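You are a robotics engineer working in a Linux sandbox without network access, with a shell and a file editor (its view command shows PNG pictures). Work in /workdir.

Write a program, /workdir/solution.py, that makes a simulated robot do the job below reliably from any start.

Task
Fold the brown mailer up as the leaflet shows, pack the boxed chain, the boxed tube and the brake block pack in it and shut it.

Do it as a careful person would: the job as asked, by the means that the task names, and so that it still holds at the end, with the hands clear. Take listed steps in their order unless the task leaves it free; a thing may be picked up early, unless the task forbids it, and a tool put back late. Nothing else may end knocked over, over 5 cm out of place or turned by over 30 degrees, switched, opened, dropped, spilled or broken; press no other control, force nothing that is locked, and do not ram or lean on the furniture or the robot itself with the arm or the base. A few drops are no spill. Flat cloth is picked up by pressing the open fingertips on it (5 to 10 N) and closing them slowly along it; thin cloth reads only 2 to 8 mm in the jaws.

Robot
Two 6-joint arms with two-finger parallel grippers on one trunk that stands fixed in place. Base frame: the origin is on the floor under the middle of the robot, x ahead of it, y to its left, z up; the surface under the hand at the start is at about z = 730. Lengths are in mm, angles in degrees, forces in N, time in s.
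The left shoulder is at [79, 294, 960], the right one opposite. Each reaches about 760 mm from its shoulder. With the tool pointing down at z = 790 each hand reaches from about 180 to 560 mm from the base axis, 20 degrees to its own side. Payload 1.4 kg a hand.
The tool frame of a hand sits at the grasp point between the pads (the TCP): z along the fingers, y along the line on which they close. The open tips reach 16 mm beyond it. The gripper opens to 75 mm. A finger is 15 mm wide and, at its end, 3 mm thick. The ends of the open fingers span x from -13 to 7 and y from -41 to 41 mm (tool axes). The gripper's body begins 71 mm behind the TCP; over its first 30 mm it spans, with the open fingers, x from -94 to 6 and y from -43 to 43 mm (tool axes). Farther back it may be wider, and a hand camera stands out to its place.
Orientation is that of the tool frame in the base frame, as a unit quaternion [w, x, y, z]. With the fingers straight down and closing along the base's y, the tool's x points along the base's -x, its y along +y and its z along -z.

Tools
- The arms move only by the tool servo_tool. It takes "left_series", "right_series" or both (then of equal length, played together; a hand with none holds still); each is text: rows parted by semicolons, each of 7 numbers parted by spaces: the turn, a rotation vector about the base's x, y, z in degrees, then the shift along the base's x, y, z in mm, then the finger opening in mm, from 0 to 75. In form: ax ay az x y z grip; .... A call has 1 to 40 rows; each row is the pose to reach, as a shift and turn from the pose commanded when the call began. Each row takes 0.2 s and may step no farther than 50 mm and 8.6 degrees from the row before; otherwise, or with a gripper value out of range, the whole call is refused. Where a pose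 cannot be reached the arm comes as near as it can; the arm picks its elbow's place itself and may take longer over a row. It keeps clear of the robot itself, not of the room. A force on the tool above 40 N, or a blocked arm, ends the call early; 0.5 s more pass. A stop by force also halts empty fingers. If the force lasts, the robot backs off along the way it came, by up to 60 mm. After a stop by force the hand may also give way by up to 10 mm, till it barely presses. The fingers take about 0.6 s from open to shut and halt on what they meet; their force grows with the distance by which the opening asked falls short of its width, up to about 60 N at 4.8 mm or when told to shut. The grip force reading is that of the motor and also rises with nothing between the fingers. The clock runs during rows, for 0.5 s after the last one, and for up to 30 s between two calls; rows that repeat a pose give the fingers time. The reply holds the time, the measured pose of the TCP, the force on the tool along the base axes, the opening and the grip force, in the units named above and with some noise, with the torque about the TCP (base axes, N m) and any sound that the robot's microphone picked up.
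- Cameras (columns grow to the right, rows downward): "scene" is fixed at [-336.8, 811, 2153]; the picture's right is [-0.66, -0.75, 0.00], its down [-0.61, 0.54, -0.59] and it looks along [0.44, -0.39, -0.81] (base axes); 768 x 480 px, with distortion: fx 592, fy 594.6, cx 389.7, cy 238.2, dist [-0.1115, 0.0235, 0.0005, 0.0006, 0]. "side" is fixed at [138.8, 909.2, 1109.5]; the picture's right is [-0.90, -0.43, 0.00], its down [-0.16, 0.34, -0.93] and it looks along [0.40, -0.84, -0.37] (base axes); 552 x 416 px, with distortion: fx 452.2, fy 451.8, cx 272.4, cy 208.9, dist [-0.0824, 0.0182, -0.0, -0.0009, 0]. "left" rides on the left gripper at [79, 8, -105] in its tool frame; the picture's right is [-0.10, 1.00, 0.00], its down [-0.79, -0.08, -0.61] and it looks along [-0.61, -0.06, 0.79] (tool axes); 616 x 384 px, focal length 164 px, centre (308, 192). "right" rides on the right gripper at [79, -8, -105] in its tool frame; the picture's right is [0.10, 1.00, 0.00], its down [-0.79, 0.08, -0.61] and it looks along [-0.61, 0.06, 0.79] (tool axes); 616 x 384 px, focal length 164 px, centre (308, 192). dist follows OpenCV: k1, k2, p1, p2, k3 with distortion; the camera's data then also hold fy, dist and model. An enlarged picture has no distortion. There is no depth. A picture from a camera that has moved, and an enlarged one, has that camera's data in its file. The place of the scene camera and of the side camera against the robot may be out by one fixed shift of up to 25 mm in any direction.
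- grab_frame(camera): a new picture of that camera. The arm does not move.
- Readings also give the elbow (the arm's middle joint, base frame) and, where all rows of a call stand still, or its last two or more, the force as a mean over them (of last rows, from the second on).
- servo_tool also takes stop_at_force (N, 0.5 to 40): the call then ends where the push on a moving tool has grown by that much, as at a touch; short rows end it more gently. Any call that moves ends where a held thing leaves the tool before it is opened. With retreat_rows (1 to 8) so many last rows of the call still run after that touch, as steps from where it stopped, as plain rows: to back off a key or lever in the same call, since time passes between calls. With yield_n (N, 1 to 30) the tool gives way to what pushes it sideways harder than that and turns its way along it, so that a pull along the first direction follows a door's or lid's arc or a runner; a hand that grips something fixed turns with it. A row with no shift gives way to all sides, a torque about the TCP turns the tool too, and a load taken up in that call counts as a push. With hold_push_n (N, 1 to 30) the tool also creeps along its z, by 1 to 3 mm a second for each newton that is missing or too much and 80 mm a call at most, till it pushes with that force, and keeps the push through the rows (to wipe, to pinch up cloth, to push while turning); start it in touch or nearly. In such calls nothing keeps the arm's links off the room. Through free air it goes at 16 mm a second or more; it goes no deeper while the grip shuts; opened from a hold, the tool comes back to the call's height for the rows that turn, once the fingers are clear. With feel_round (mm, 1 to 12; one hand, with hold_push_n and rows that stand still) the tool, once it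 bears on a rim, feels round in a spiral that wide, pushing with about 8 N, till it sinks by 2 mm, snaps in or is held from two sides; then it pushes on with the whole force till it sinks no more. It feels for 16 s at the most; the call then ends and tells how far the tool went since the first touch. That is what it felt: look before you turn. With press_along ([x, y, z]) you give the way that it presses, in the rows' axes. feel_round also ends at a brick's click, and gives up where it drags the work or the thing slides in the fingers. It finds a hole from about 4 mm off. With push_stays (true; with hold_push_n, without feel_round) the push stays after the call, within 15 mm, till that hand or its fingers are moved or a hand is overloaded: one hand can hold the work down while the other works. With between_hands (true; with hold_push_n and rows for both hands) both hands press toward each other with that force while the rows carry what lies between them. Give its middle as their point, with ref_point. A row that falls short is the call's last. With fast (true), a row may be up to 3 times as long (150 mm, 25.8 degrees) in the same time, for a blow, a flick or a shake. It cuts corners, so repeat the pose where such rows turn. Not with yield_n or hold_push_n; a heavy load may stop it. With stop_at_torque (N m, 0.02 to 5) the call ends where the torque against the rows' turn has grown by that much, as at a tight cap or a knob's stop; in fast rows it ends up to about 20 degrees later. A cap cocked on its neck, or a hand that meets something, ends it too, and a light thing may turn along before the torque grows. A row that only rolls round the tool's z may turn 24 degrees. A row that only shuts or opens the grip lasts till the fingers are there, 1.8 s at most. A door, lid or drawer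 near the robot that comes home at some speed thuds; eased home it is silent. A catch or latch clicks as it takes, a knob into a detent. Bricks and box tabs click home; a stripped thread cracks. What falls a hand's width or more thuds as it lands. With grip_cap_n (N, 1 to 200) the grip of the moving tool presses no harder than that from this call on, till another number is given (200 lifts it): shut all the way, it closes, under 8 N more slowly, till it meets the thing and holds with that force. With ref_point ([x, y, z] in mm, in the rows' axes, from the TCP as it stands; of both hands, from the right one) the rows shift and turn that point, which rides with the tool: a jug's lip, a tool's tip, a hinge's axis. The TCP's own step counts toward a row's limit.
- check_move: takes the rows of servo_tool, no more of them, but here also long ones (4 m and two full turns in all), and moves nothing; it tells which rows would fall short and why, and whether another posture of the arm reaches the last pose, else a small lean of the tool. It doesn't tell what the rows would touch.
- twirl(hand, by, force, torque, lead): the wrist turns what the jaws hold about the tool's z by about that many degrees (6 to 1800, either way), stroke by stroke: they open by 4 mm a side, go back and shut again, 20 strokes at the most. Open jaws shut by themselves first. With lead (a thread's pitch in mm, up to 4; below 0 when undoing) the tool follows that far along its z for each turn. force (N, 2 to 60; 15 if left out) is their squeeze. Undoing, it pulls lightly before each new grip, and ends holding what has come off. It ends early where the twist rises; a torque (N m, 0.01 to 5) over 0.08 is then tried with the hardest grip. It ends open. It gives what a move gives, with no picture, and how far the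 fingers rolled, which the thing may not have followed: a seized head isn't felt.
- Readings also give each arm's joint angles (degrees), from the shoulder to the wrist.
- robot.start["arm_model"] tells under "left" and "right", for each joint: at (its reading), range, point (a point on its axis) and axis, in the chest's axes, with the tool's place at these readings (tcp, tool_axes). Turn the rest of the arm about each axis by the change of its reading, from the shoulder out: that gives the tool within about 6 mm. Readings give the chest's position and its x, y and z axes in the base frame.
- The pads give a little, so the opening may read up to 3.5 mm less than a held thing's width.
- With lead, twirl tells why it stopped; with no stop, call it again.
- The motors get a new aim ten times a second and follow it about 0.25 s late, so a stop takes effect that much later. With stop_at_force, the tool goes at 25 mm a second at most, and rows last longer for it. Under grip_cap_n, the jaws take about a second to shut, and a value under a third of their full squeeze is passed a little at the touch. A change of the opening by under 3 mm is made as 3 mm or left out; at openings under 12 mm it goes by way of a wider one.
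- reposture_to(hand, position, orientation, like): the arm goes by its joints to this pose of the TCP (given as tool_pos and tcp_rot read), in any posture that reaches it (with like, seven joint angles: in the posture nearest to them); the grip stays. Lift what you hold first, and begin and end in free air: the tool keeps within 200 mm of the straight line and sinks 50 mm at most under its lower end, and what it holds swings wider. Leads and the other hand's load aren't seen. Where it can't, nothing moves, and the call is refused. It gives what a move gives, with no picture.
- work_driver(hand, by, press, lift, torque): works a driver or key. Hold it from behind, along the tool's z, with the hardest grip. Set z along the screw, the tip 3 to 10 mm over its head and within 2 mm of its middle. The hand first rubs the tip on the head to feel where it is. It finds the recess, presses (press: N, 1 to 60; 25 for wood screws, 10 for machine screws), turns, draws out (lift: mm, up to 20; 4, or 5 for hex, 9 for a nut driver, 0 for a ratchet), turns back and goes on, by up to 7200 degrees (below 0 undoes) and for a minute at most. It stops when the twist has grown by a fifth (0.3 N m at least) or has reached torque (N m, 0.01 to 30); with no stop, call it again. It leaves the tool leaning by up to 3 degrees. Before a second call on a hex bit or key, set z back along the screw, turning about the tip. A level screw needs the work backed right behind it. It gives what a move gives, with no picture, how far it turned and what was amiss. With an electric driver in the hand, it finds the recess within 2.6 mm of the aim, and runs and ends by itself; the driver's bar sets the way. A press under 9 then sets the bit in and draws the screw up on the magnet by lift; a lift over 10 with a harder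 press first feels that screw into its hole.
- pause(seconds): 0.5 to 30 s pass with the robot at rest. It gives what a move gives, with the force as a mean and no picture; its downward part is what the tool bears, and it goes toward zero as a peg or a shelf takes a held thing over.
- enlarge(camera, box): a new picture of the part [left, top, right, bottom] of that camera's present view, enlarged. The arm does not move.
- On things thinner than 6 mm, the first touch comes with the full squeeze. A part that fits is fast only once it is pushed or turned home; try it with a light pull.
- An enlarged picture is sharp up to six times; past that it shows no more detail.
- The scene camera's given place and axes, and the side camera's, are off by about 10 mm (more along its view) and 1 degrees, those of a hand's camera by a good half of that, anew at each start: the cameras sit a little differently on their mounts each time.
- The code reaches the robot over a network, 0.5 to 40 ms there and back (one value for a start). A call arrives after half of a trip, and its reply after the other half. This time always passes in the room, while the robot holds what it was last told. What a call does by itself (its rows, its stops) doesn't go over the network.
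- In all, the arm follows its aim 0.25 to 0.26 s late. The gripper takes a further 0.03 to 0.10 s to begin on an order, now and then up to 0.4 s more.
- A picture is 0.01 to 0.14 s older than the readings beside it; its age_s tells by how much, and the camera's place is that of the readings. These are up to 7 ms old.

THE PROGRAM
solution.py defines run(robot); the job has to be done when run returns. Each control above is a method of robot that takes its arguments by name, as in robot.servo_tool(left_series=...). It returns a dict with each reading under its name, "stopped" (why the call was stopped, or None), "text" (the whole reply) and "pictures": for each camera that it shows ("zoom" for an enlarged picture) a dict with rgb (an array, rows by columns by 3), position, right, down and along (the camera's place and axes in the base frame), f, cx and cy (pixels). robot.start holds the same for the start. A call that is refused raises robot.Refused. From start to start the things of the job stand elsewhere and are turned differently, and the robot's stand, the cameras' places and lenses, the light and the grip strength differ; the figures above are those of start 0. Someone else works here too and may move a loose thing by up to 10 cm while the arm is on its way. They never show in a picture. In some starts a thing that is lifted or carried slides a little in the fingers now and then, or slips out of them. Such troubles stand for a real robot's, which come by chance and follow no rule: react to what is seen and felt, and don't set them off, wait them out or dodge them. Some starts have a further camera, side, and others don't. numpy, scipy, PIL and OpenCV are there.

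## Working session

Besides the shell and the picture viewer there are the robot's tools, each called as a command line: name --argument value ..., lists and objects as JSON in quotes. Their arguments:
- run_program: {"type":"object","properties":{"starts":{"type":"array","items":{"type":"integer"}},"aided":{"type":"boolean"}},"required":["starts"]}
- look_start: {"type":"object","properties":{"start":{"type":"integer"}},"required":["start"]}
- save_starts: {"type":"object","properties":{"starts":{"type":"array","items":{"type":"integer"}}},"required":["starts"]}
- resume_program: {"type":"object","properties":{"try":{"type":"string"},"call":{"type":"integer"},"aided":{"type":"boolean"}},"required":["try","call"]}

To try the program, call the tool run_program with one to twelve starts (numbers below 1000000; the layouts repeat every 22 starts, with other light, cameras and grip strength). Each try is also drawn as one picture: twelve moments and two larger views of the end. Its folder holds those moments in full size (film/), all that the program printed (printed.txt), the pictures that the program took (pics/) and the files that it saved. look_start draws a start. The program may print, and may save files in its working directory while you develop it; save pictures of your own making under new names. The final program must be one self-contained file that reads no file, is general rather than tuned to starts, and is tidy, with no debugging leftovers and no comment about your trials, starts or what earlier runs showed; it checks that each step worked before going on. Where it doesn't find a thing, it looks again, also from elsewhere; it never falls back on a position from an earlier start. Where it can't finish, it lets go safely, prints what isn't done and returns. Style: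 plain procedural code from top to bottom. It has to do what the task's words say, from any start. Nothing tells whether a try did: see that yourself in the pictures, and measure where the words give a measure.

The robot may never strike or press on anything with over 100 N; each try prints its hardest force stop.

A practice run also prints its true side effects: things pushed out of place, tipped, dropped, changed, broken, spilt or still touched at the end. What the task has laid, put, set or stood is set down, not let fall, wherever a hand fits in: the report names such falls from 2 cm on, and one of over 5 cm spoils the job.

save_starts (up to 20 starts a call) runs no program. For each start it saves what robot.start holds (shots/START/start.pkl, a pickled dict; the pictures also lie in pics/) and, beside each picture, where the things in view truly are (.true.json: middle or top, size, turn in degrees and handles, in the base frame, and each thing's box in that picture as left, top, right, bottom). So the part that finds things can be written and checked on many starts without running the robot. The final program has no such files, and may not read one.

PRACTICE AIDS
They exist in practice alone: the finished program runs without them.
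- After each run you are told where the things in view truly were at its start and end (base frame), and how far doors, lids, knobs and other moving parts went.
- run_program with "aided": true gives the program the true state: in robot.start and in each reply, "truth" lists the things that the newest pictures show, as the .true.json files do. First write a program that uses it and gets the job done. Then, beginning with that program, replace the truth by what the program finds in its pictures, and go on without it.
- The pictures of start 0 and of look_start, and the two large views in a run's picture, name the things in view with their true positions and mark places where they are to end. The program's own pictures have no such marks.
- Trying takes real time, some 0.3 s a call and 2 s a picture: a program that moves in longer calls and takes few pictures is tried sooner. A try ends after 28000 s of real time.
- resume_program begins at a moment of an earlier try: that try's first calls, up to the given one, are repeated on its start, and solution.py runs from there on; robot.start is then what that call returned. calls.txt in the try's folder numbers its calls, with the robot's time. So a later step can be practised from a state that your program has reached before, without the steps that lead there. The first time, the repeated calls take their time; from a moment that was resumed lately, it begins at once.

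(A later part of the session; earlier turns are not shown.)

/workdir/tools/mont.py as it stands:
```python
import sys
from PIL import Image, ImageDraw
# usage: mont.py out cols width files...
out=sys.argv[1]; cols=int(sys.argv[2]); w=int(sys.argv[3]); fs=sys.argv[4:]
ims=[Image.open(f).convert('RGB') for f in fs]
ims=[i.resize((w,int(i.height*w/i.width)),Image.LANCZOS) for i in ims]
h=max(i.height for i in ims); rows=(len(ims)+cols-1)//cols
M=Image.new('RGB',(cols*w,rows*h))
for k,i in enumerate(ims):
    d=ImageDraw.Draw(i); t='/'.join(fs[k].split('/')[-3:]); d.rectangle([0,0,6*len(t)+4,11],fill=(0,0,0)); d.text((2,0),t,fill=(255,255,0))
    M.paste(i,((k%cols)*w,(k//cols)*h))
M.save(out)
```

```bash
cd /workdir && cat src/g_walls.py
```

```text
# ---------------------------------------------------------------- putting the walls together with both hands
# A side rolls over the ears through these stages: the folds of its outer wall, top and inner wall,
# the inner finger's distance from the last crease, and the outer finger's from the mailer's middle.
ROLL = np.array([(90, 18, 17, 32, 135), (90, 54, 19, 36, 123), (90, 73, 17, 40, 116), (90, 90, 17, 44, 108),
                 (90, 90, 40, 47, 101), (90, 90, 60, 50, 100.5), (90, 90, 72, 51, 100.5), (90, 90, 82, 52, 100.5),
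                 (90, 90, 88, 53, 100.5)])
SIDE = (" outer wall", " wall top", " inner wall")
TILT = {LEFT: 22, RIGHT: 28}
BETWEEN_HANDS = vec(405, 155, -59)


def by_back_ear(side, wall, height, reach, tilt):
    """Holding a back ear by its faces, with the back wall at this angle."""
    v, z = vec(59, HALF_CARD) + height * vec(cos(wall), sin(wall)) + reach * vec(-sin(wall), cos(wall))
    return over(SIGN[side] * 95, v, z, tilt + wall)


def joining_poses():
    """The poses that are hardest to reach while the walls are put together."""
    def roll(side):
        stages = (20, 0, 0, 40, 125), (50, 6, 6, 37, 128), (70, 12, 12, 35, 131), ROLL[-1]
        return [rolling(side, *stage)[0] for stage in stages]

    at_left_ears = [by_back_ear(LEFT, 0, 46, 64, -8), by_back_ear(LEFT, 62, 38, 35, -8), over(-93, 5, 8, 44)]
    return {LEFT: at_left_ears + roll(LEFT), RIGHT: [by_back_ear(RIGHT, 62, 34, 43, -33)] + roll(RIGHT)}


def to_work_place():
    make_room(BETWEEN_HANDS, joining_poses)
    park(LEFT)
    loosen(RIGHT, (4, 4, 1))
    for view in ((60, -40, 150, 30), (0, -50, 130, 35)):
        look(RIGHT, [view], drift=(0.5, 0.5, 0.2))
    park(RIGHT)
    look(LEFT, drift=(0.5, 0.5, 0.2))
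    make_room(BETWEEN_HANDS, joining_poses)


def take_back_ear():
    """Take the left back ear where both hands reach it; tells the way that raises the back wall, and to what angle."""
    tilt = next((t for t in range(-20, -5, 3) if motors(LEFT, by_back_ear(LEFT, 0, 46, 64, t))[1] > 3), -5)
    angles = np.linspace(0 if S["tipped"] else max(fold("back wall"), 0), 57 - tilt, 17)
    path = in_reach(LEFT, [by_back_ear(LEFT, a, 38, 35, tilt) for a in angles])
    need(len(path) > 13, "the back wall is out of reach")
    take(LEFT, path[0], 24, 32)
    return path, angles[len(path) - 1]


def measure_back_wall(picture):
    """Find the back wall at whatever angle it stands, for an ear may turn in the fingers or slip out of them."""
    expect("lid", -1, 4)
    angle = likeliest_fold(picture, "back wall", 16, 94)
    if abs(angle - fold("back wall")) > 5:
        expect("back wall", angle, 2)


def take_other_ear(least_tilt):
    """Take the right back ear, with the hand tilted against it no more than it must be; tells that tilt."""
    def hold(tilt):
        return by_back_ear(RIGHT, fold("back wall"), 34, 43, tilt)

    def easiest():
        return roomiest(RIGHT, np.linspace(least_tilt, -24, 8), lambda tilt: [hold(tilt)], 4)

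    measure_back_wall(glance(RIGHT, hold(easiest()) @ frame([0, 0, -70]), 30))
    place(RIGHT, [hold(easiest())])
    shut_on_card(RIGHT)
    return easiest()


def clamp_ears(v, drop):
    """Take both left ears where they meet, draw the front one down by a light grip, and then hold them fast."""
    glance(LEFT, over(-95, -18, 100, 24), 28)
    tilt = next((t for t in (44, 41, 38, 35) if motors(LEFT, [over(-94, v, z, t) for z in (6, 24)])[1].min() > 2), 32)
    v -= (44 - tilt) / 4
    place(LEFT, [over(-95, v - 3, 60, 30), over(-94, v, 8 + drop, tilt)])
    move(LEFT, [], grip=0, grip_cap_n=10, rest=2)
    need(S[LEFT]["width"] > 1, "the fingers missed the ears")
    move(LEFT, [pushing(LEFT, over(-94, v + 5, 8, tilt), -8 * UP)], speed=25, rest=3)
    move(LEFT, [], grip_cap_n=50, rest=2)
    holds(LEFT)


def leave_ears():
    release(LEFT, 16, 0)
    insist(lambda: move(LEFT, [over(-95, 2, 70, 30)]))


def hold_walls():
    """Raise the back wall, and hold it and the front wall upright with the left hand on their ears."""
    path, raised = take_back_ear()
    move(LEFT, path, speed=80, rest=2)
    S["tipped"] = False
    expect("back wall", raised, 6)
    expect("lid", 0, 4)
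    wall, v, drop = 86.5, 2.5, np.clip(91 - fold("front wall"), 11, 17)
    tilt = insist(lambda: take_other_ear(31 - raised), lambda: back_off(RIGHT))
    release(LEFT, 24, 15)
    move(LEFT, [over(-95, 12, 95, 42), over(-95, -18, 100, 24)])
    for tries_left in range(5, -1, -1):
        move(RIGHT, [pushing(RIGHT, by_back_ear(RIGHT, wall, 34, 43, tilt), -f * UP) for f in (0, 8)], speed=60, rest=2)
        expect("back wall", wall, 4)
        insist(lambda: clamp_ears(v, drop), lambda: back_off(LEFT))
        release(RIGHT, 20, 60)
        move(LEFT, [pushing(LEFT, pose(LEFT), -8 * UP)], rest=1)
        for name, angle in (("back wall", 88), ("front wall", 86), ("lid", -1), ("left outer wall", None)):
            expect(name, angle, 4)
        measure_back_wall(glance(RIGHT, over(80, -30, 125, 28), 40))
        if fold("back wall") < 62:
            leave_ears()
            raise RuntimeError("the back wall has sprung back")
        front, back = fold("front wall"), fold("back wall")
        least = min(82.5 + tries_left, 85)
        if least < front < 91 and least < back < 90.5 or not tries_left:  # only then does a side fit over the ears
            break
        wall -= np.clip(back - 88, -2, 2)
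        v, drop = (v - 1.5, drop) if front < 84 else (v, drop + np.clip(88 - front, -3, 3))
        tilt = insist(lambda: take_other_ear(31 - raised), lambda: back_off(RIGHT))
        leave_ears()
        expect("front wall", 79, 4)


def find_back_wall(tipped, angle):
    """Look for the blank on its base, or tipped onto its back wall by the lid's weight."""
    S["tipped"] = tipped
    expect("back wall", min(angle, 28) if tipped else angle, 8)
    look(LEFT, FROM_FRONT if angle > 20 else FROM_ABOVE, {} if tipped else {"back wall": (0, 70)})


def start_over():
    held = any(S[hand]["holding"] for hand in HANDS) and not S["tipped"]
    angle = fold("back wall") * (0.43 if held else 1)  # the card keeps little of a fold that was held so briefly
    for hand in HANDS:
        back_off(hand)
    park(RIGHT)
    expect("front wall", min(fold("front wall"), 79), 4)
    expect("left back ear", None, 10)
    half_raised = 6 < angle < 34
    try:
        find_back_wall(half_raised, angle)
    except RuntimeError:
        find_back_wall(not half_raised, angle)
    to_work_place()


def stand_walls():
    insist(hold_walls, start_over)


def rolling(side, outer, top, inner, reach, outside):
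    """One fingertip on the inner wall of a side that is folded so, and the other finger outside the mailer."""
    way = outer + top + inner
    point = vec(98.3, HALF_CARD)
    for length, a in ((61, outer), (6.7, outer + top), (59, way), (HALF_CARD, way - 90), (reach - 59, max(way, 103))):
        point += length * vec(cos(a), sin(a))
    u = point[0] + np.interp(way, [125, 160], [3, 0])
    width = np.clip(outside - u, 0, 66)
    far = np.interp(u, [150, 200], [0, 1])
    tilt, roll = TILT[side] - 10 * far, 30 * far * (side == LEFT)
    return over(SIGN[side] * (u + width / 2), -22, max(point[1], 4), tilt, 0, roll), width


def wrap_side(side):
    """Raise a side and wrap it over the ears."""
    flat = [fold(side + part) for part in SIDE] + [40, 125]
    stages = np.vstack([np.linspace(flat, ROLL[0], 16)] + [np.linspace(a, b, 6)[1:] for a, b in zip(ROLL, ROLL[1:])])
    rows = [rolling(side, *stage) for stage in stages]
    outside = frame(12 * SIGN[side] * box_frame()[:3, 0]) @ rows[0][0]
    move(side, [frame(50 * UP) @ outside, outside], grip=0, grip_cap_n=200, rest=1)
    play(side, rows[:16] + rows[15:16])
    play(side, rows[16:36])
    with contextlib.suppress(RuntimeError):
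        play(side, rows[36:] + rows[-1:])
        move(side, [], grip=6.5, rest=1)
    need(S[side]["width"] > 7.6, f"the {side} side has slipped off the finger")


def find_side(side):
    release(side, 30, 70)
    folds = {side + part: (0, most) for part, most in zip(SIDE, (92, 60, 60))}
    look(side, [(SIGN[side] * 80, -30, 125, TILT[side])], folds)


def seat_tabs(side, v, squeeze):
    """Squeeze the double wall and drag it down; where the tabs jam on the base, take it lower."""
    for z in (36, 20, 14):
        place(side, [over(SIGN[side] * 95, v, z, TILT[side])])
        move(side, [], grip=0, grip_cap_n=squeeze, rest=1)
        shut = S[side]["width"] < 11
        if shut or z < 20:
            with contextlib.suppress(RuntimeError):
                move(side, [over(SIGN[side] * 95, v, max(z - 22, 0), TILT[side])], speed=20, rest=1)
        move(side, [], grip=26, grip_cap_n=200, rest=1)
        if shut:
            return


def roll_side(side):
    """Wrap a side over the ears and work its tabs into their slots."""
    clicks = S["clicks"]
    insist(lambda: wrap_side(side), lambda: find_side(side))
    insist(lambda: move(side, [], grip=26, rest=1))
    for v, squeeze in ((-10, 10), (-10, 14), (-22, 18), (2, 14), (-10, 20), (-10, 8), (-16, 20)):
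        if S["clicks"] < clicks + 2:
            went_well(side, lambda: seat_tabs(side, v, squeeze))
    need(S["clicks"] > clicks, f"the {side} tabs do not click in")
    for part, angle in zip(SIDE, (90, 81, 98)):
        expect(side + part, angle, 1)
    for part in (" front ear", " back ear"):
        expect(side + part, 90, 0)


def hold_right_side():
    wall = over(95, 2, 9, 26)
    place(RIGHT, [wall], grip=26)
    move(RIGHT, [], grip=5, rest=1)
    holds(RIGHT)
    move(RIGHT, [pushing(RIGHT, wall, -12 * UP)], rest=2)


def join_walls():
    roll_side(RIGHT)
    insist(hold_right_side, lambda: release(RIGHT, 26, 20))
    leave_ears()
    expect("left outer wall", None, 4)
    glance(LEFT, over(-80, -30, 125, 22), 40)
    roll_side(LEFT)
    release(LEFT, 30, 80)
    release(RIGHT, 30, 80)
    park(RIGHT)
    for name, angle in (("back wall", 89), ("front wall", 87), ("lid", 0)):
        expect(name, angle, 3)
    look(LEFT, FROM_FRONT)
```

```bash
cd /workdir && cat src/h_pack.py; cat tools/g.sh; ls runs/124_start169 runs/124_start169/pics | head -150 | tr '\n' ' '
```

```text
# ---------------------------------------------------------------- packing with the right hand
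# A carton's frame sits in the middle of its underside, with x along its length.
CHAIN, TUBE, BRAKES = "boxed chain", "boxed tube", "brake block pack"
CARTONS = {CHAIN: vec(88, 52, 20), TUBE: vec(92, 44, 32), BRAKES: vec(74, 36, 18)}
BOARD = 9.0
ROUND = np.array([cos(np.arange(0, 360, 6)), sin(np.arange(0, 360, 6))])


def corners(T, size):
    return apply(T, np.array(list(product((-0.5, 0.5), (-0.5, 0.5), (0, 1)))) * size)


def over_table(picture, patch):
    """Where over the table a patch of a picture lies."""
    C = camera(picture)
    ray = C[:3, :3] @ vec(*((patch.min(0) + patch.max(0)) / 2 - [picture["cx"], picture["cy"]]), picture["f"])
    return (C[:3, 3] + ray * (TABLE + 20 - C[2, 3]) / min(ray[2], -0.01))[:2]


def patches(picture, name):
    """The outlines of the largest patches of a carton's colour."""
    r, g, b = np.moveaxis(np.log(cv2.blur(picture["rgb"].astype(np.float32), (3, 3)) + 15), 2, 0)
    tint = {CHAIN: (g - b) * (r - g < 0.5), TUBE: b - r, BRAKES: (r - g) * (r - g > g - b)}[name]
    tint = tint - max(np.percentile(tint, 60), 0.12)

    def solid(mask):
        closed = cv2.morphologyEx(np.uint8(mask), cv2.MORPH_CLOSE, np.ones((5, 5)))
        return cv2.morphologyEx(closed, cv2.MORPH_OPEN, np.ones((3, 3)))

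    count, labels = cv2.connectedComponents(solid(tint > 0.24))
    vivid = np.flatnonzero(np.bincount(labels[tint > 0.42], minlength=count)[1:] > 60) + 1
    cores = [solid((labels == i) & (tint > 0.33 * np.percentile(tint[labels == i], 90))) for i in vivid]
    hulls = sorted((cv2.convexHull(cv2.findNonZero(core))[:, 0] for core in cores if core.any()), key=cv2.contourArea)
    return [hull for hull in hulls if (np.abs(over_table(picture, hull) - [480, -80]) < [340, 480]).all()][-2:]


def fit_carton(picture, patch, T, size, spread):
    """Shift and turn a carton, within these spreads, till its outline fits a patch; tells what share is amiss."""
    C, extent, fingers = camera(picture), (patch @ ROUND).max(0) + 1, np.float32(finger_shadow(picture, S["x"]))

    def moved(z):
        return T @ frame((z * spread)[:3], from_rotvec((z * spread)[3:]))

    def overhang(z):
        return (project(picture, C, corners(moved(z), size)) @ ROUND).max(0) - extent

    def misses(z):
        miss = overhang(z) / 3
        return np.r_[np.where(miss > 0, np.sqrt(np.log1p(miss ** 2)) * np.maximum(shown, 0.1), miss), z]

    z, shown = np.zeros(6), 1
    for _ in range(2):
        fit = least_squares(misses, z, max_nfev=30)
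        z, points = fit.x, corners(moved(fit.x), size)
        pixels = project(picture, C, points)
        shown = (~hidden(points, C[:3, 3], panel_frames()) & (sample(fingers, pixels) == 0))[(pixels @ ROUND).argmax(0)]
    return np.quantile(np.abs(overhang(z)), max(0.75 * shown.mean(), 0.3)) / extent.mean(), fit.cost, moved(z)


def support(picture, T, size):
    """The height of what a carton lies on: the mailer, the grey board or the table."""
    if (np.abs(apply(inv(box_frame()), T[:3, 3])[:2]) < [90, 57]).all():
        return TABLE + 2 * HALF_CARD
    ring = apply(T, np.c_[ROUND.T / np.abs(ROUND).max(0)[:, None] * (size[:2] / 2 + 7), np.zeros(ROUND.shape[1])])
    wood = brown_parts(picture).astype(np.float32)
    for patch in patches(picture, CHAIN) + patches(picture, BRAKES):
        cv2.fillConvexPoly(wood, patch, 0)
    wood = sample(cv2.erode(wood, np.ones((7, 7))), project(picture, camera(picture), ring))
    return TABLE + BOARD * ((wood > 0.5).mean() < 0.2)


def spot_carton(picture, name):
    """Note where a carton lies, flat or on its side, if the picture shows it."""
    finds = []
    for patch in patches(picture, name):
        x, y = over_table(picture, patch)
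        fits = [(*fit_carton(picture, patch, frame(6 * UP) @ on_table(x, y, yaw), size, vec(30, 30, 3, 0, 0, 60)), size)
                for size in (CARTONS[name], CARTONS[name][[0, 2, 1]]) for yaw in (0, 60, 120)]
        finds.append(min(fits, key=lambda fit: fit[1] * (1.6 if fit[3][2] > fit[3][1] else 1)))
    amiss, cost, T, size = min(finds, key=lambda fit: fit[0], default=[1] * 4)
    if amiss > (0.2 if cost < 5 else 0.13):
        return False
    T[2, 3] = support(picture, T, size)
    fits = [fit_carton(picture, patch, T, size, vec(10, 10, 0, 0, 0, 10)) for patch in patches(picture, name)]
    S[name] = min(fits, key=lambda fit: fit[1])[2], size
    return True


def look_for(name):
    """Find a carton: where it was last seen, or else wherever it may lie."""
    places = [(430, -240), (600, -150), (300, -280), (500, -400), (400, -30), box_frame()[:2, 3]]
    for x, y in ([S[name][0][:2, 3]] if name in S else []) + places:
        tilt = np.interp(np.hypot(x - 60, y + 300), [300, 600], [0, 25])
        travel(RIGHT, facing(RIGHT, vec(x, y, TABLE), 290, tilt), 110, 75, rest=2)
        picture = photo(RIGHT)
        if name in [each for each in CARTONS if (each == name or each not in S) and spot_carton(picture, each)]:
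            return
    raise RuntimeError(f"the {name} is not to be seen")


def hand_turn(tilt, lean):
    return turn([1, 0, 0], lean) @ turn([0, 1, 0], -tilt) @ DOWN


def best_hold(poses, opening, height):
    """The first of these poses that the hand reaches, also from above, and in which it is clear of the mailer."""
    poses = np.array(poses)
    room = np.minimum(motors(RIGHT, poses)[1], motors(RIGHT, frame(height * UP) @ poses)[1])
    need(room.max() > 3, "the place is out of reach")
    return max(poses[room > 3][:60],
               key=lambda T: min(clearance([frame(z * UP) @ T for z in (0, 7, 14, 21)], opening), 4))


def plan_grip(name):
    """A grip across a carton, tilted as the mailer will need it, that leans sideways no more than it must."""
    T, (_, width, height) = S[name]
    choices = sorted(product((0, 180), (28, 22, 34, 16, 40, 46, 8), range(-30, 31, 3), (0, -12, 12)),
                     key=lambda c: abs(c[2]) + 0.3 * abs(c[1] - 28) + 0.3 * abs(c[3]))

    def grip(end, tilt, lean, along):
        z = max(height - 14, 4 + width / 2 * sin(abs(lean)), 6)
        return T @ frame([along, 0, z], turn(UP, end) @ hand_turn(tilt, lean))

    return best_hold([grip(*choice) for choice in choices], width + 8, 40)


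def lean_for(name):
    """How far the hand must lean sideways to take a carton; 90 where that is out of reach."""
    try:
        return np.degrees(np.arcsin(plan_grip(name)[2, 1]))
    except RuntimeError:
        return 90


def high_over(T):
    return [T, *in_reach(RIGHT, [frame(z * UP) @ T for z in (40, 60, 80)])][-1]


def in_mailer(name):
    """A carton's corners in the mailer's frame."""
    return apply(inv(box_frame()), corners(*S[name]))


def inside(name):
    return (np.abs(in_mailer(name).mean(0)[:2]) < [90, 57]).all()


def too_far(name):
    """Whether the hand would lean so far that its outer finger passes over a carton."""
    _, width, height = S[name][1]
    return not inside(name) and width * sin(abs(lean_for(name))) > height - (3 if name == CHAIN else 7)


def draw_near(name):
    """Hook the shut fingers behind a carton, and pull it toward the arm."""
    T, (_, width, _) = S[name]
    away = T[:3, 1] * np.sign(T[:3, 1] @ (T[:3, 3] - S[RIGHT]["chain"]["knots"][0]))
    behind = frame(T[:3, 3] + (width / 2 + 30) * away + 6 * UP, axes(UP, away))
    hook = best_hold([behind @ frame(0, hand_turn(*way)) for way in product(range(15, 60, 4), (0, -15, 15))], 0, 40)
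    travel(RIGHT, high_over(hook), 85)
    move(RIGHT, [], grip=0, grip_cap_n=200, rest=1)
    place(RIGHT, [hook], speed=80)
    move(RIGHT, [frame(-80 * away) @ hook, frame(-74 * away + 40 * UP) @ hook], speed=40)
    S[name] = frame(-70 * away) @ T, S[name][1]
    look_for(name)


def pick(name):
    """Take a carton and lift it; tells where it sits in the hand."""
    for _ in range(4):
        if too_far(name):
            draw_near(name)
        before, G = S[name][0], plan_grip(name)
        travel(RIGHT, high_over(G), 85, 75, rest=2)
        if not spot_carton(photo(RIGHT), name):
            look_for(name)
        elif np.linalg.norm((S[name][0] - before)[:3, 3]) < 15:
            break
    (T, size), G = S[name], plan_grip(name)
    move(RIGHT, [high_over(G)], grip=size[1] + (9 if inside(name) else 18), rest=1)
    place(RIGHT, [G], speed=80)
    sink = 20 * abs(G[2, 1])  # a leaning hand rests on its lower finger, so that the other one gets down far enough
    move(RIGHT, [frame(-sink * UP) @ G], grip=0, grip_cap_n=14, rest=6)
    need(abs(S[RIGHT]["width"] - size[1]) < 7 and S[RIGHT]["squeeze"] > 5, f"the fingers missed the {name}")
    held = inv(pose(RIGHT)) @ T
    held[1, 3] -= apply(held, [0, 0, size[2] / 2])[1]
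    holds(RIGHT, np.vstack([corners(held, size * [k, 1, 1]) for k in (0, 0.5, 1)]))
    move(RIGHT, [frame(40 * UP) @ G], speed=60)
    return held


def packing_poses():
    return {RIGHT: [over(u, 0, z, 31) for u in (-57, 57) for z in (10, 85)], LEFT: [over(*FROM_FRONT[0])]}


def to_packing_place():
    make_room(BETWEEN_HANDS, packing_poses)
    park(LEFT)
    S["packing place"] = S["x"][PART["box"]].copy()


def look_into_box():
    """Look into the mailer, once the left hand has fetched it back if it has got away."""
    picture = look(RIGHT, INTO_BOX, drift=(3, 3, 1))
    if lies_at(S["packing place"], 28):
        return picture
    park(RIGHT)
    look(LEFT, FROM_FRONT)
    to_packing_place()
    return look(RIGHT, INTO_BOX)


def slot(name, side):
    """How far from the mailer's middle a carton is to lie: the chain in the middle, the others beside it."""
    if name == CHAIN:
        return -3 * side
    s = side if name == TUBE else -side
    return s * min((min((s * in_mailer(CHAIN)[:, 0]).max(), 35) + 84) / 2, 79 - S[name][1][1] / 2)


def put(name, held, u):
    """Set a held carton down in the mailer, at this distance from its middle."""
    size = S[name][1]

    def setting(tilt, lean):
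        R = hand_turn(tilt, lean)
        along = R @ held[:3, 0]
        T = frame(0, turn(UP, 90 - np.degrees(np.arctan(along[1] / along[0]))) @ R)
        points = corners(T @ held, size)
        return box_frame() @ frame(vec(u, 3, 2 * HALF_CARD) - [*points.mean(0)[:2], min(points[:, 2].min(), -4)]) @ T

    def plan():
        ways = sorted(product(range(18, 44, 2), range(-20, 21, 2)), key=lambda way: -(hand_turn(*way) @ held[:3, 2])[2])
        return best_hold([setting(*way) for way in ways], size[1] + 6, 72)

    def above(T):
        return frame(72 * UP - 8 * box_frame()[:3, 1]) @ T

    def arrive():
        goal, B = above(plan()), box_frame()[:3, :3]
        if abs(apply(inv(box_frame()), aim(RIGHT)[:3, 3])[0]) > 100:
            travel(RIGHT, frame(B @ [195 - u, -25, 16]) @ goal, 70)
            move(RIGHT, [frame(B @ [0, -25, 16]) @ goal, goal], rest=2)
        else:
            travel(RIGHT, goal, 55, rest=2)
        picture, before = photo(RIGHT, [98, 50, 518, 312]), S["x"][PART["box"]].copy()
        loosen("box", (4, 4, 2))
        return picture, fit_mailer(picture) and lies_at(before, 20)

    picture, there = arrive()
    if not there:
        look_into_box()
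        picture, _ = arrive()
    fits = [fit_carton(picture, patch, pose(RIGHT) @ held, size, vec(8, 1, 4, 5, 8, 2))
            for patch in patches(picture, name)]
    need(fits and S[RIGHT]["width"] > size[1] - 7, f"the {name} has slipped out")
    held = inv(pose(RIGHT)) @ min(fits, key=lambda fit: fit[1])[2]
    T = plan()
    place(RIGHT, [above(T), frame(8 * UP) @ T], speed=70)
    holds_nothing(RIGHT)
    move(RIGHT, [frame(-9 * UP) @ aim(RIGHT)], speed=30, rest=1)
    move(RIGHT, [T], grip=S[RIGHT]["width"] + 7, grip_cap_n=200, rest=2)
    S[name] = T @ held, size
    move(RIGHT, [frame(30 * UP) @ T, above(T)], speed=70)


def lies_well(name):
    """Whether a carton lies in the mailer, clear of where the lid's flaps come down."""
    points = in_mailer(name)
    return np.abs(points[:, 0]).max() < 82 and -51 < points[:, 1].min() < 20


def pack():
    to_packing_place()
    for name in CARTONS:
        if name not in S:
            look_for(name)
    side = 1 if lean_for(TUBE) > lean_for(BRAKES) - 1 else -1
    for _ in range(10):
        name = next((name for name in CARTONS if not lies_well(name)), None)
        if not name:
            break
        went_well(RIGHT, lambda: put(name, pick(name), slot(name, side)))
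        picture = look_into_box()
        for each in CARTONS:
            if (each == name or inside(each)) and not spot_carton(picture, each):
                look_for(each)
    need(all(inside(name) for name in CARTONS), "not all cartons are in the mailer")
    park(RIGHT)
#!/bin/bash
# g.sh RUN[_start] [-a]: log without good fits; montage of snaps
r=${1%%_*}; s=${1#*_}; [ "$s" = "$1" ] && s='*'
for d in /workdir/runs/$(printf %03d $r)_start$s; do echo "== ${d##*/}"
if [ "$2" = -a ]; then grep -v "fit calibrate.* ok" $d/log.txt; else grep -v "fit .* ok\|left the tool\|\] edge" $d/log.txt; fi | sed 's/ fit//; s/globals()\[name\](); mark(name) | //; s/; the commanded pose is now the measured one//' | cut -c1-${W:-170}
ls $d/s[0-9][0-9]_*.png >/dev/null 2>&1 && python3 /workdir/tools/mont.py /workdir/v/a.png ${C:-3} ${P:-450} $d/s[0-9][0-9]_*.png; done; true
runs/124_start169: calls.txt film film.png pics printed.txt solution.py  runs/124_start169/pics: 000_left.json 000_left.png 000_right.json 000_right.png 000_scene.json 000_scene.png 000_side.json 000_side.png 003_zoom.json 003_zoom.png 006_zoom.json 006_zoom.png 009_zoom.json 009_zoom.png 011_zoom.json 011_zoom.png 012_zoom.json 012_zoom.png 015_zoom.json 015_zoom.png 017_zoom.json 017_zoom.png 020_zoom.json 020_zoom.png 022_zoom.json 022_zoom.png 025_zoom.json 025_zoom.png 027_zoom.json 027_zoom.png 029_zoom.json 029_zoom.png 033_zoom.json 033_zoom.png 036_zoom.json 036_zoom.png 037_zoom.json 037_zoom.png 039_zoom.json 039_zoom.png 042_zoom.json 042_zoom.png 044_zoom.json 044_zoom.png 047_zoom.json 047_zoom.png 049_zoom.json 049_zoom.png 052_zoom.json 052_zoom.png 054_zoom.json 054_zoom.png 058_zoom.json 058_zoom.png 076_zoom.json 076_zoom.png 092_zoom.json 092_zoom.png 111_zoom.json 111_zoom.png 125_zoom.json 125_zoom.png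 143_zoom.json 143_zoom.png 146_zoom.json 146_zoom.png 160_zoom.json 160_zoom.png 174_zoom.json 174_zoom.png 187_zoom.json 187_zoom.png 201_zoom.json 201_zoom.png 215_zoom.json 215_zoom.png 233_zoom.json 233_zoom.png 242_zoom.json 242_zoom.png 256_zoom.json 256_zoom.png 273_zoom.json 273_zoom.png 282_zoom.json 282_zoom.png 295_zoom.json 295_zoom.png 298_zoom.json 298_zoom.png 300_zoom.json 300_zoom.png 304_zoom.json 304_zoom.png 311_zoom.json 311_zoom.png 322_zoom.json 322_zoom.png 333_zoom.json 333_zoom.png 347_zoom.json 347_zoom.png 350_zoom.json 350_zoom.png 352_zoom.json 352_zoom.png 355_zoom.json 355_zoom.png 363_zoom.json 363_zoom.png 373_zoom.json 373_zoom.png 384_zoom.json 384_zoom.png 398_zoom.json 398_zoom.png 401_zoom.json 401_zoom.png 403_zoom.json 403_zoom.png 406_zoom.json 406_zoom.png 414_zoom.json 414_zoom.png 424_zoom.json 424_zoom.png 435_zoom.json 435_zoom.png 
```

View /workdir/runs/124_start169/film.png

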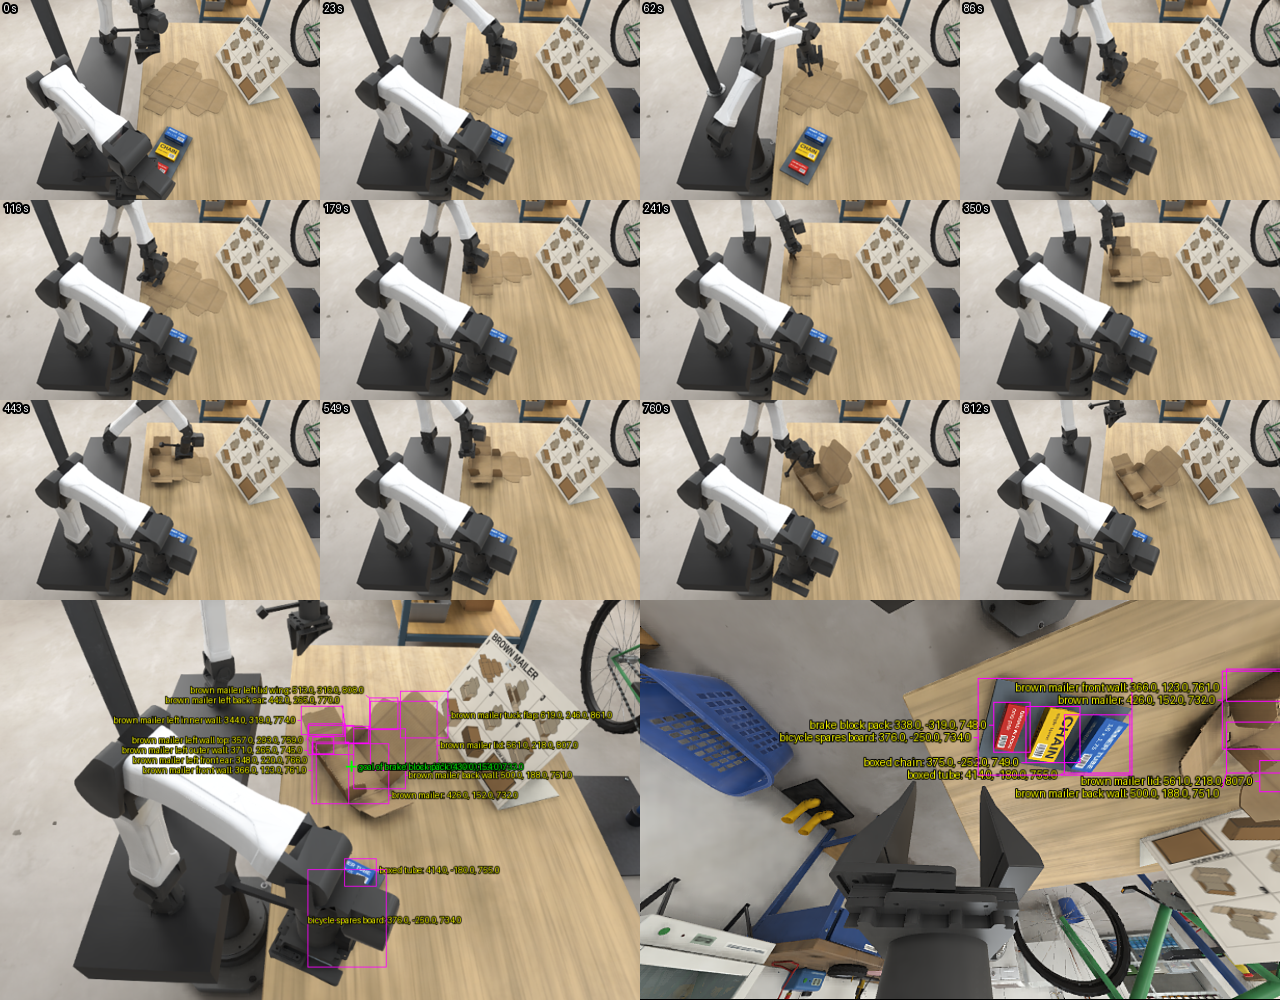

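View /workdir/runs/124_start173/film.png

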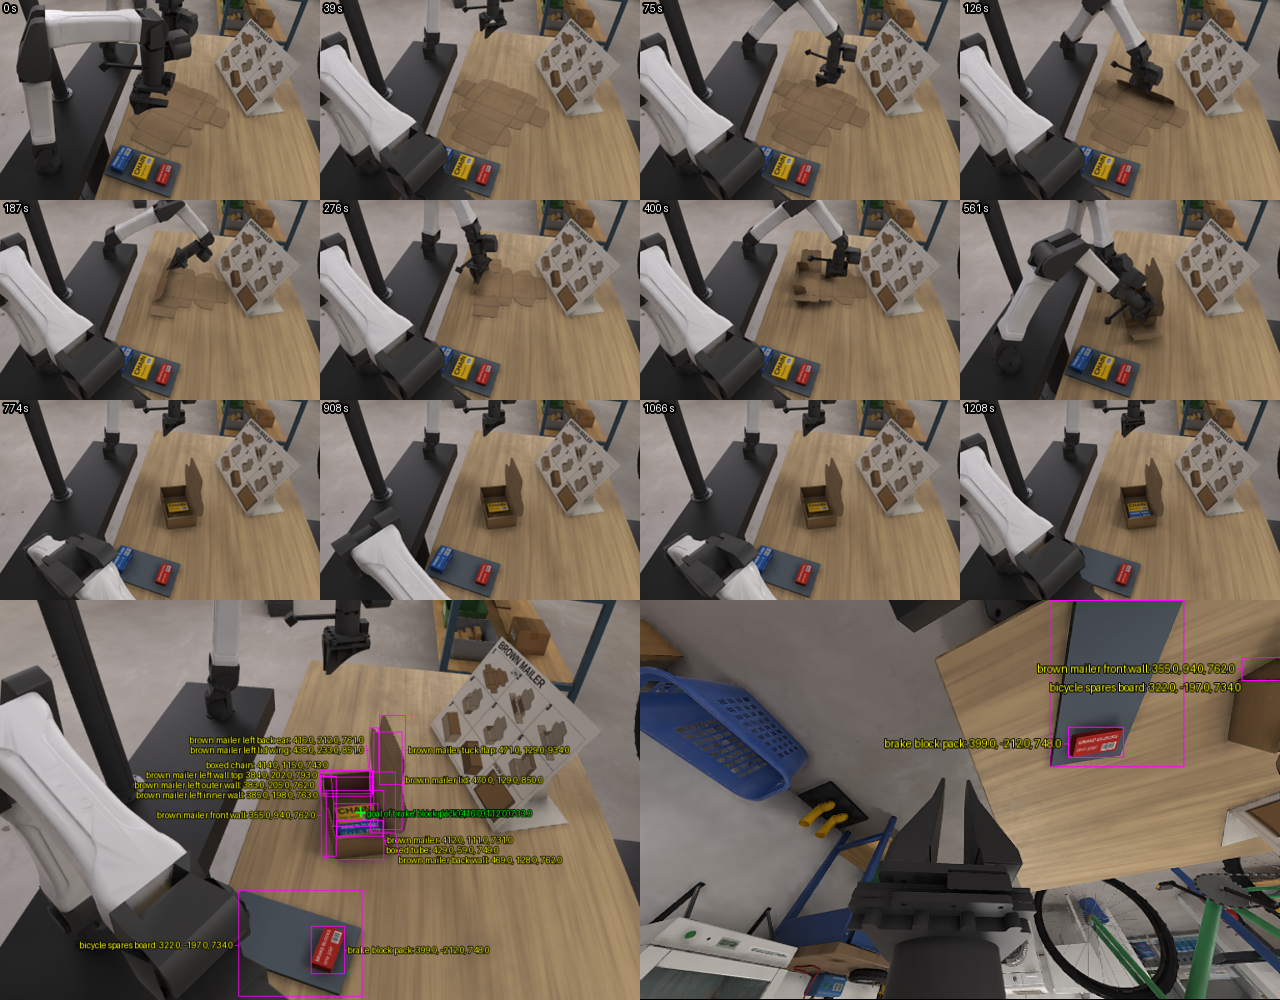

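```bash
cd /workdir && d=runs/124_start169/pics; python3 tools/mont.py v/a.png 3 520 $d/304_zoom.png $d/311_zoom.png $d/322_zoom.png $d/333_zoom.png $d/363_zoom.png $d/373_zoom.png $d/384_zoom.png $d/414_zoom.png $d/424_zoom.png; sed -n 262,296p runs/124_start169/calls.txt | cut -c1-220
```

```text
262 587.4 s servo_tool
263 589.0 s servo_tool
264 589.9 s servo_tool
265 590.8 s servo_tool
266 596.4 s servo_tool
267 600.5 s servo_tool
268 600.5 s enlarge
269 603.2 s servo_tool
270 604.1 s servo_tool
271 605.0 s servo_tool
272 606.0 s servo_tool
273 606.9 s servo_tool
274 607.6 s servo_tool
275 609.4 s servo_tool
276 612.9 s servo_tool
277 614.0 s servo_tool
278 614.0 s enlarge
279 616.5 s servo_tool
280 617.4 s servo_tool
281 620.3 s servo_tool
282 622.8 s servo_tool
283 623.7 s servo_tool
284 624.9 s servo_tool
285 625.8 s servo_tool
286 626.8 s servo_tool
287 627.7 s servo_tool
288 629.5 s servo_tool
289 629.5 s enlarge
290 631.2 s servo_tool
291 632.1 s servo_tool
292 632.9 s servo_tool
293 634.0 s servo_tool
294 634.9 s servo_tool
295 636.0 s servo_tool
296 637.8 s servo_tool
```

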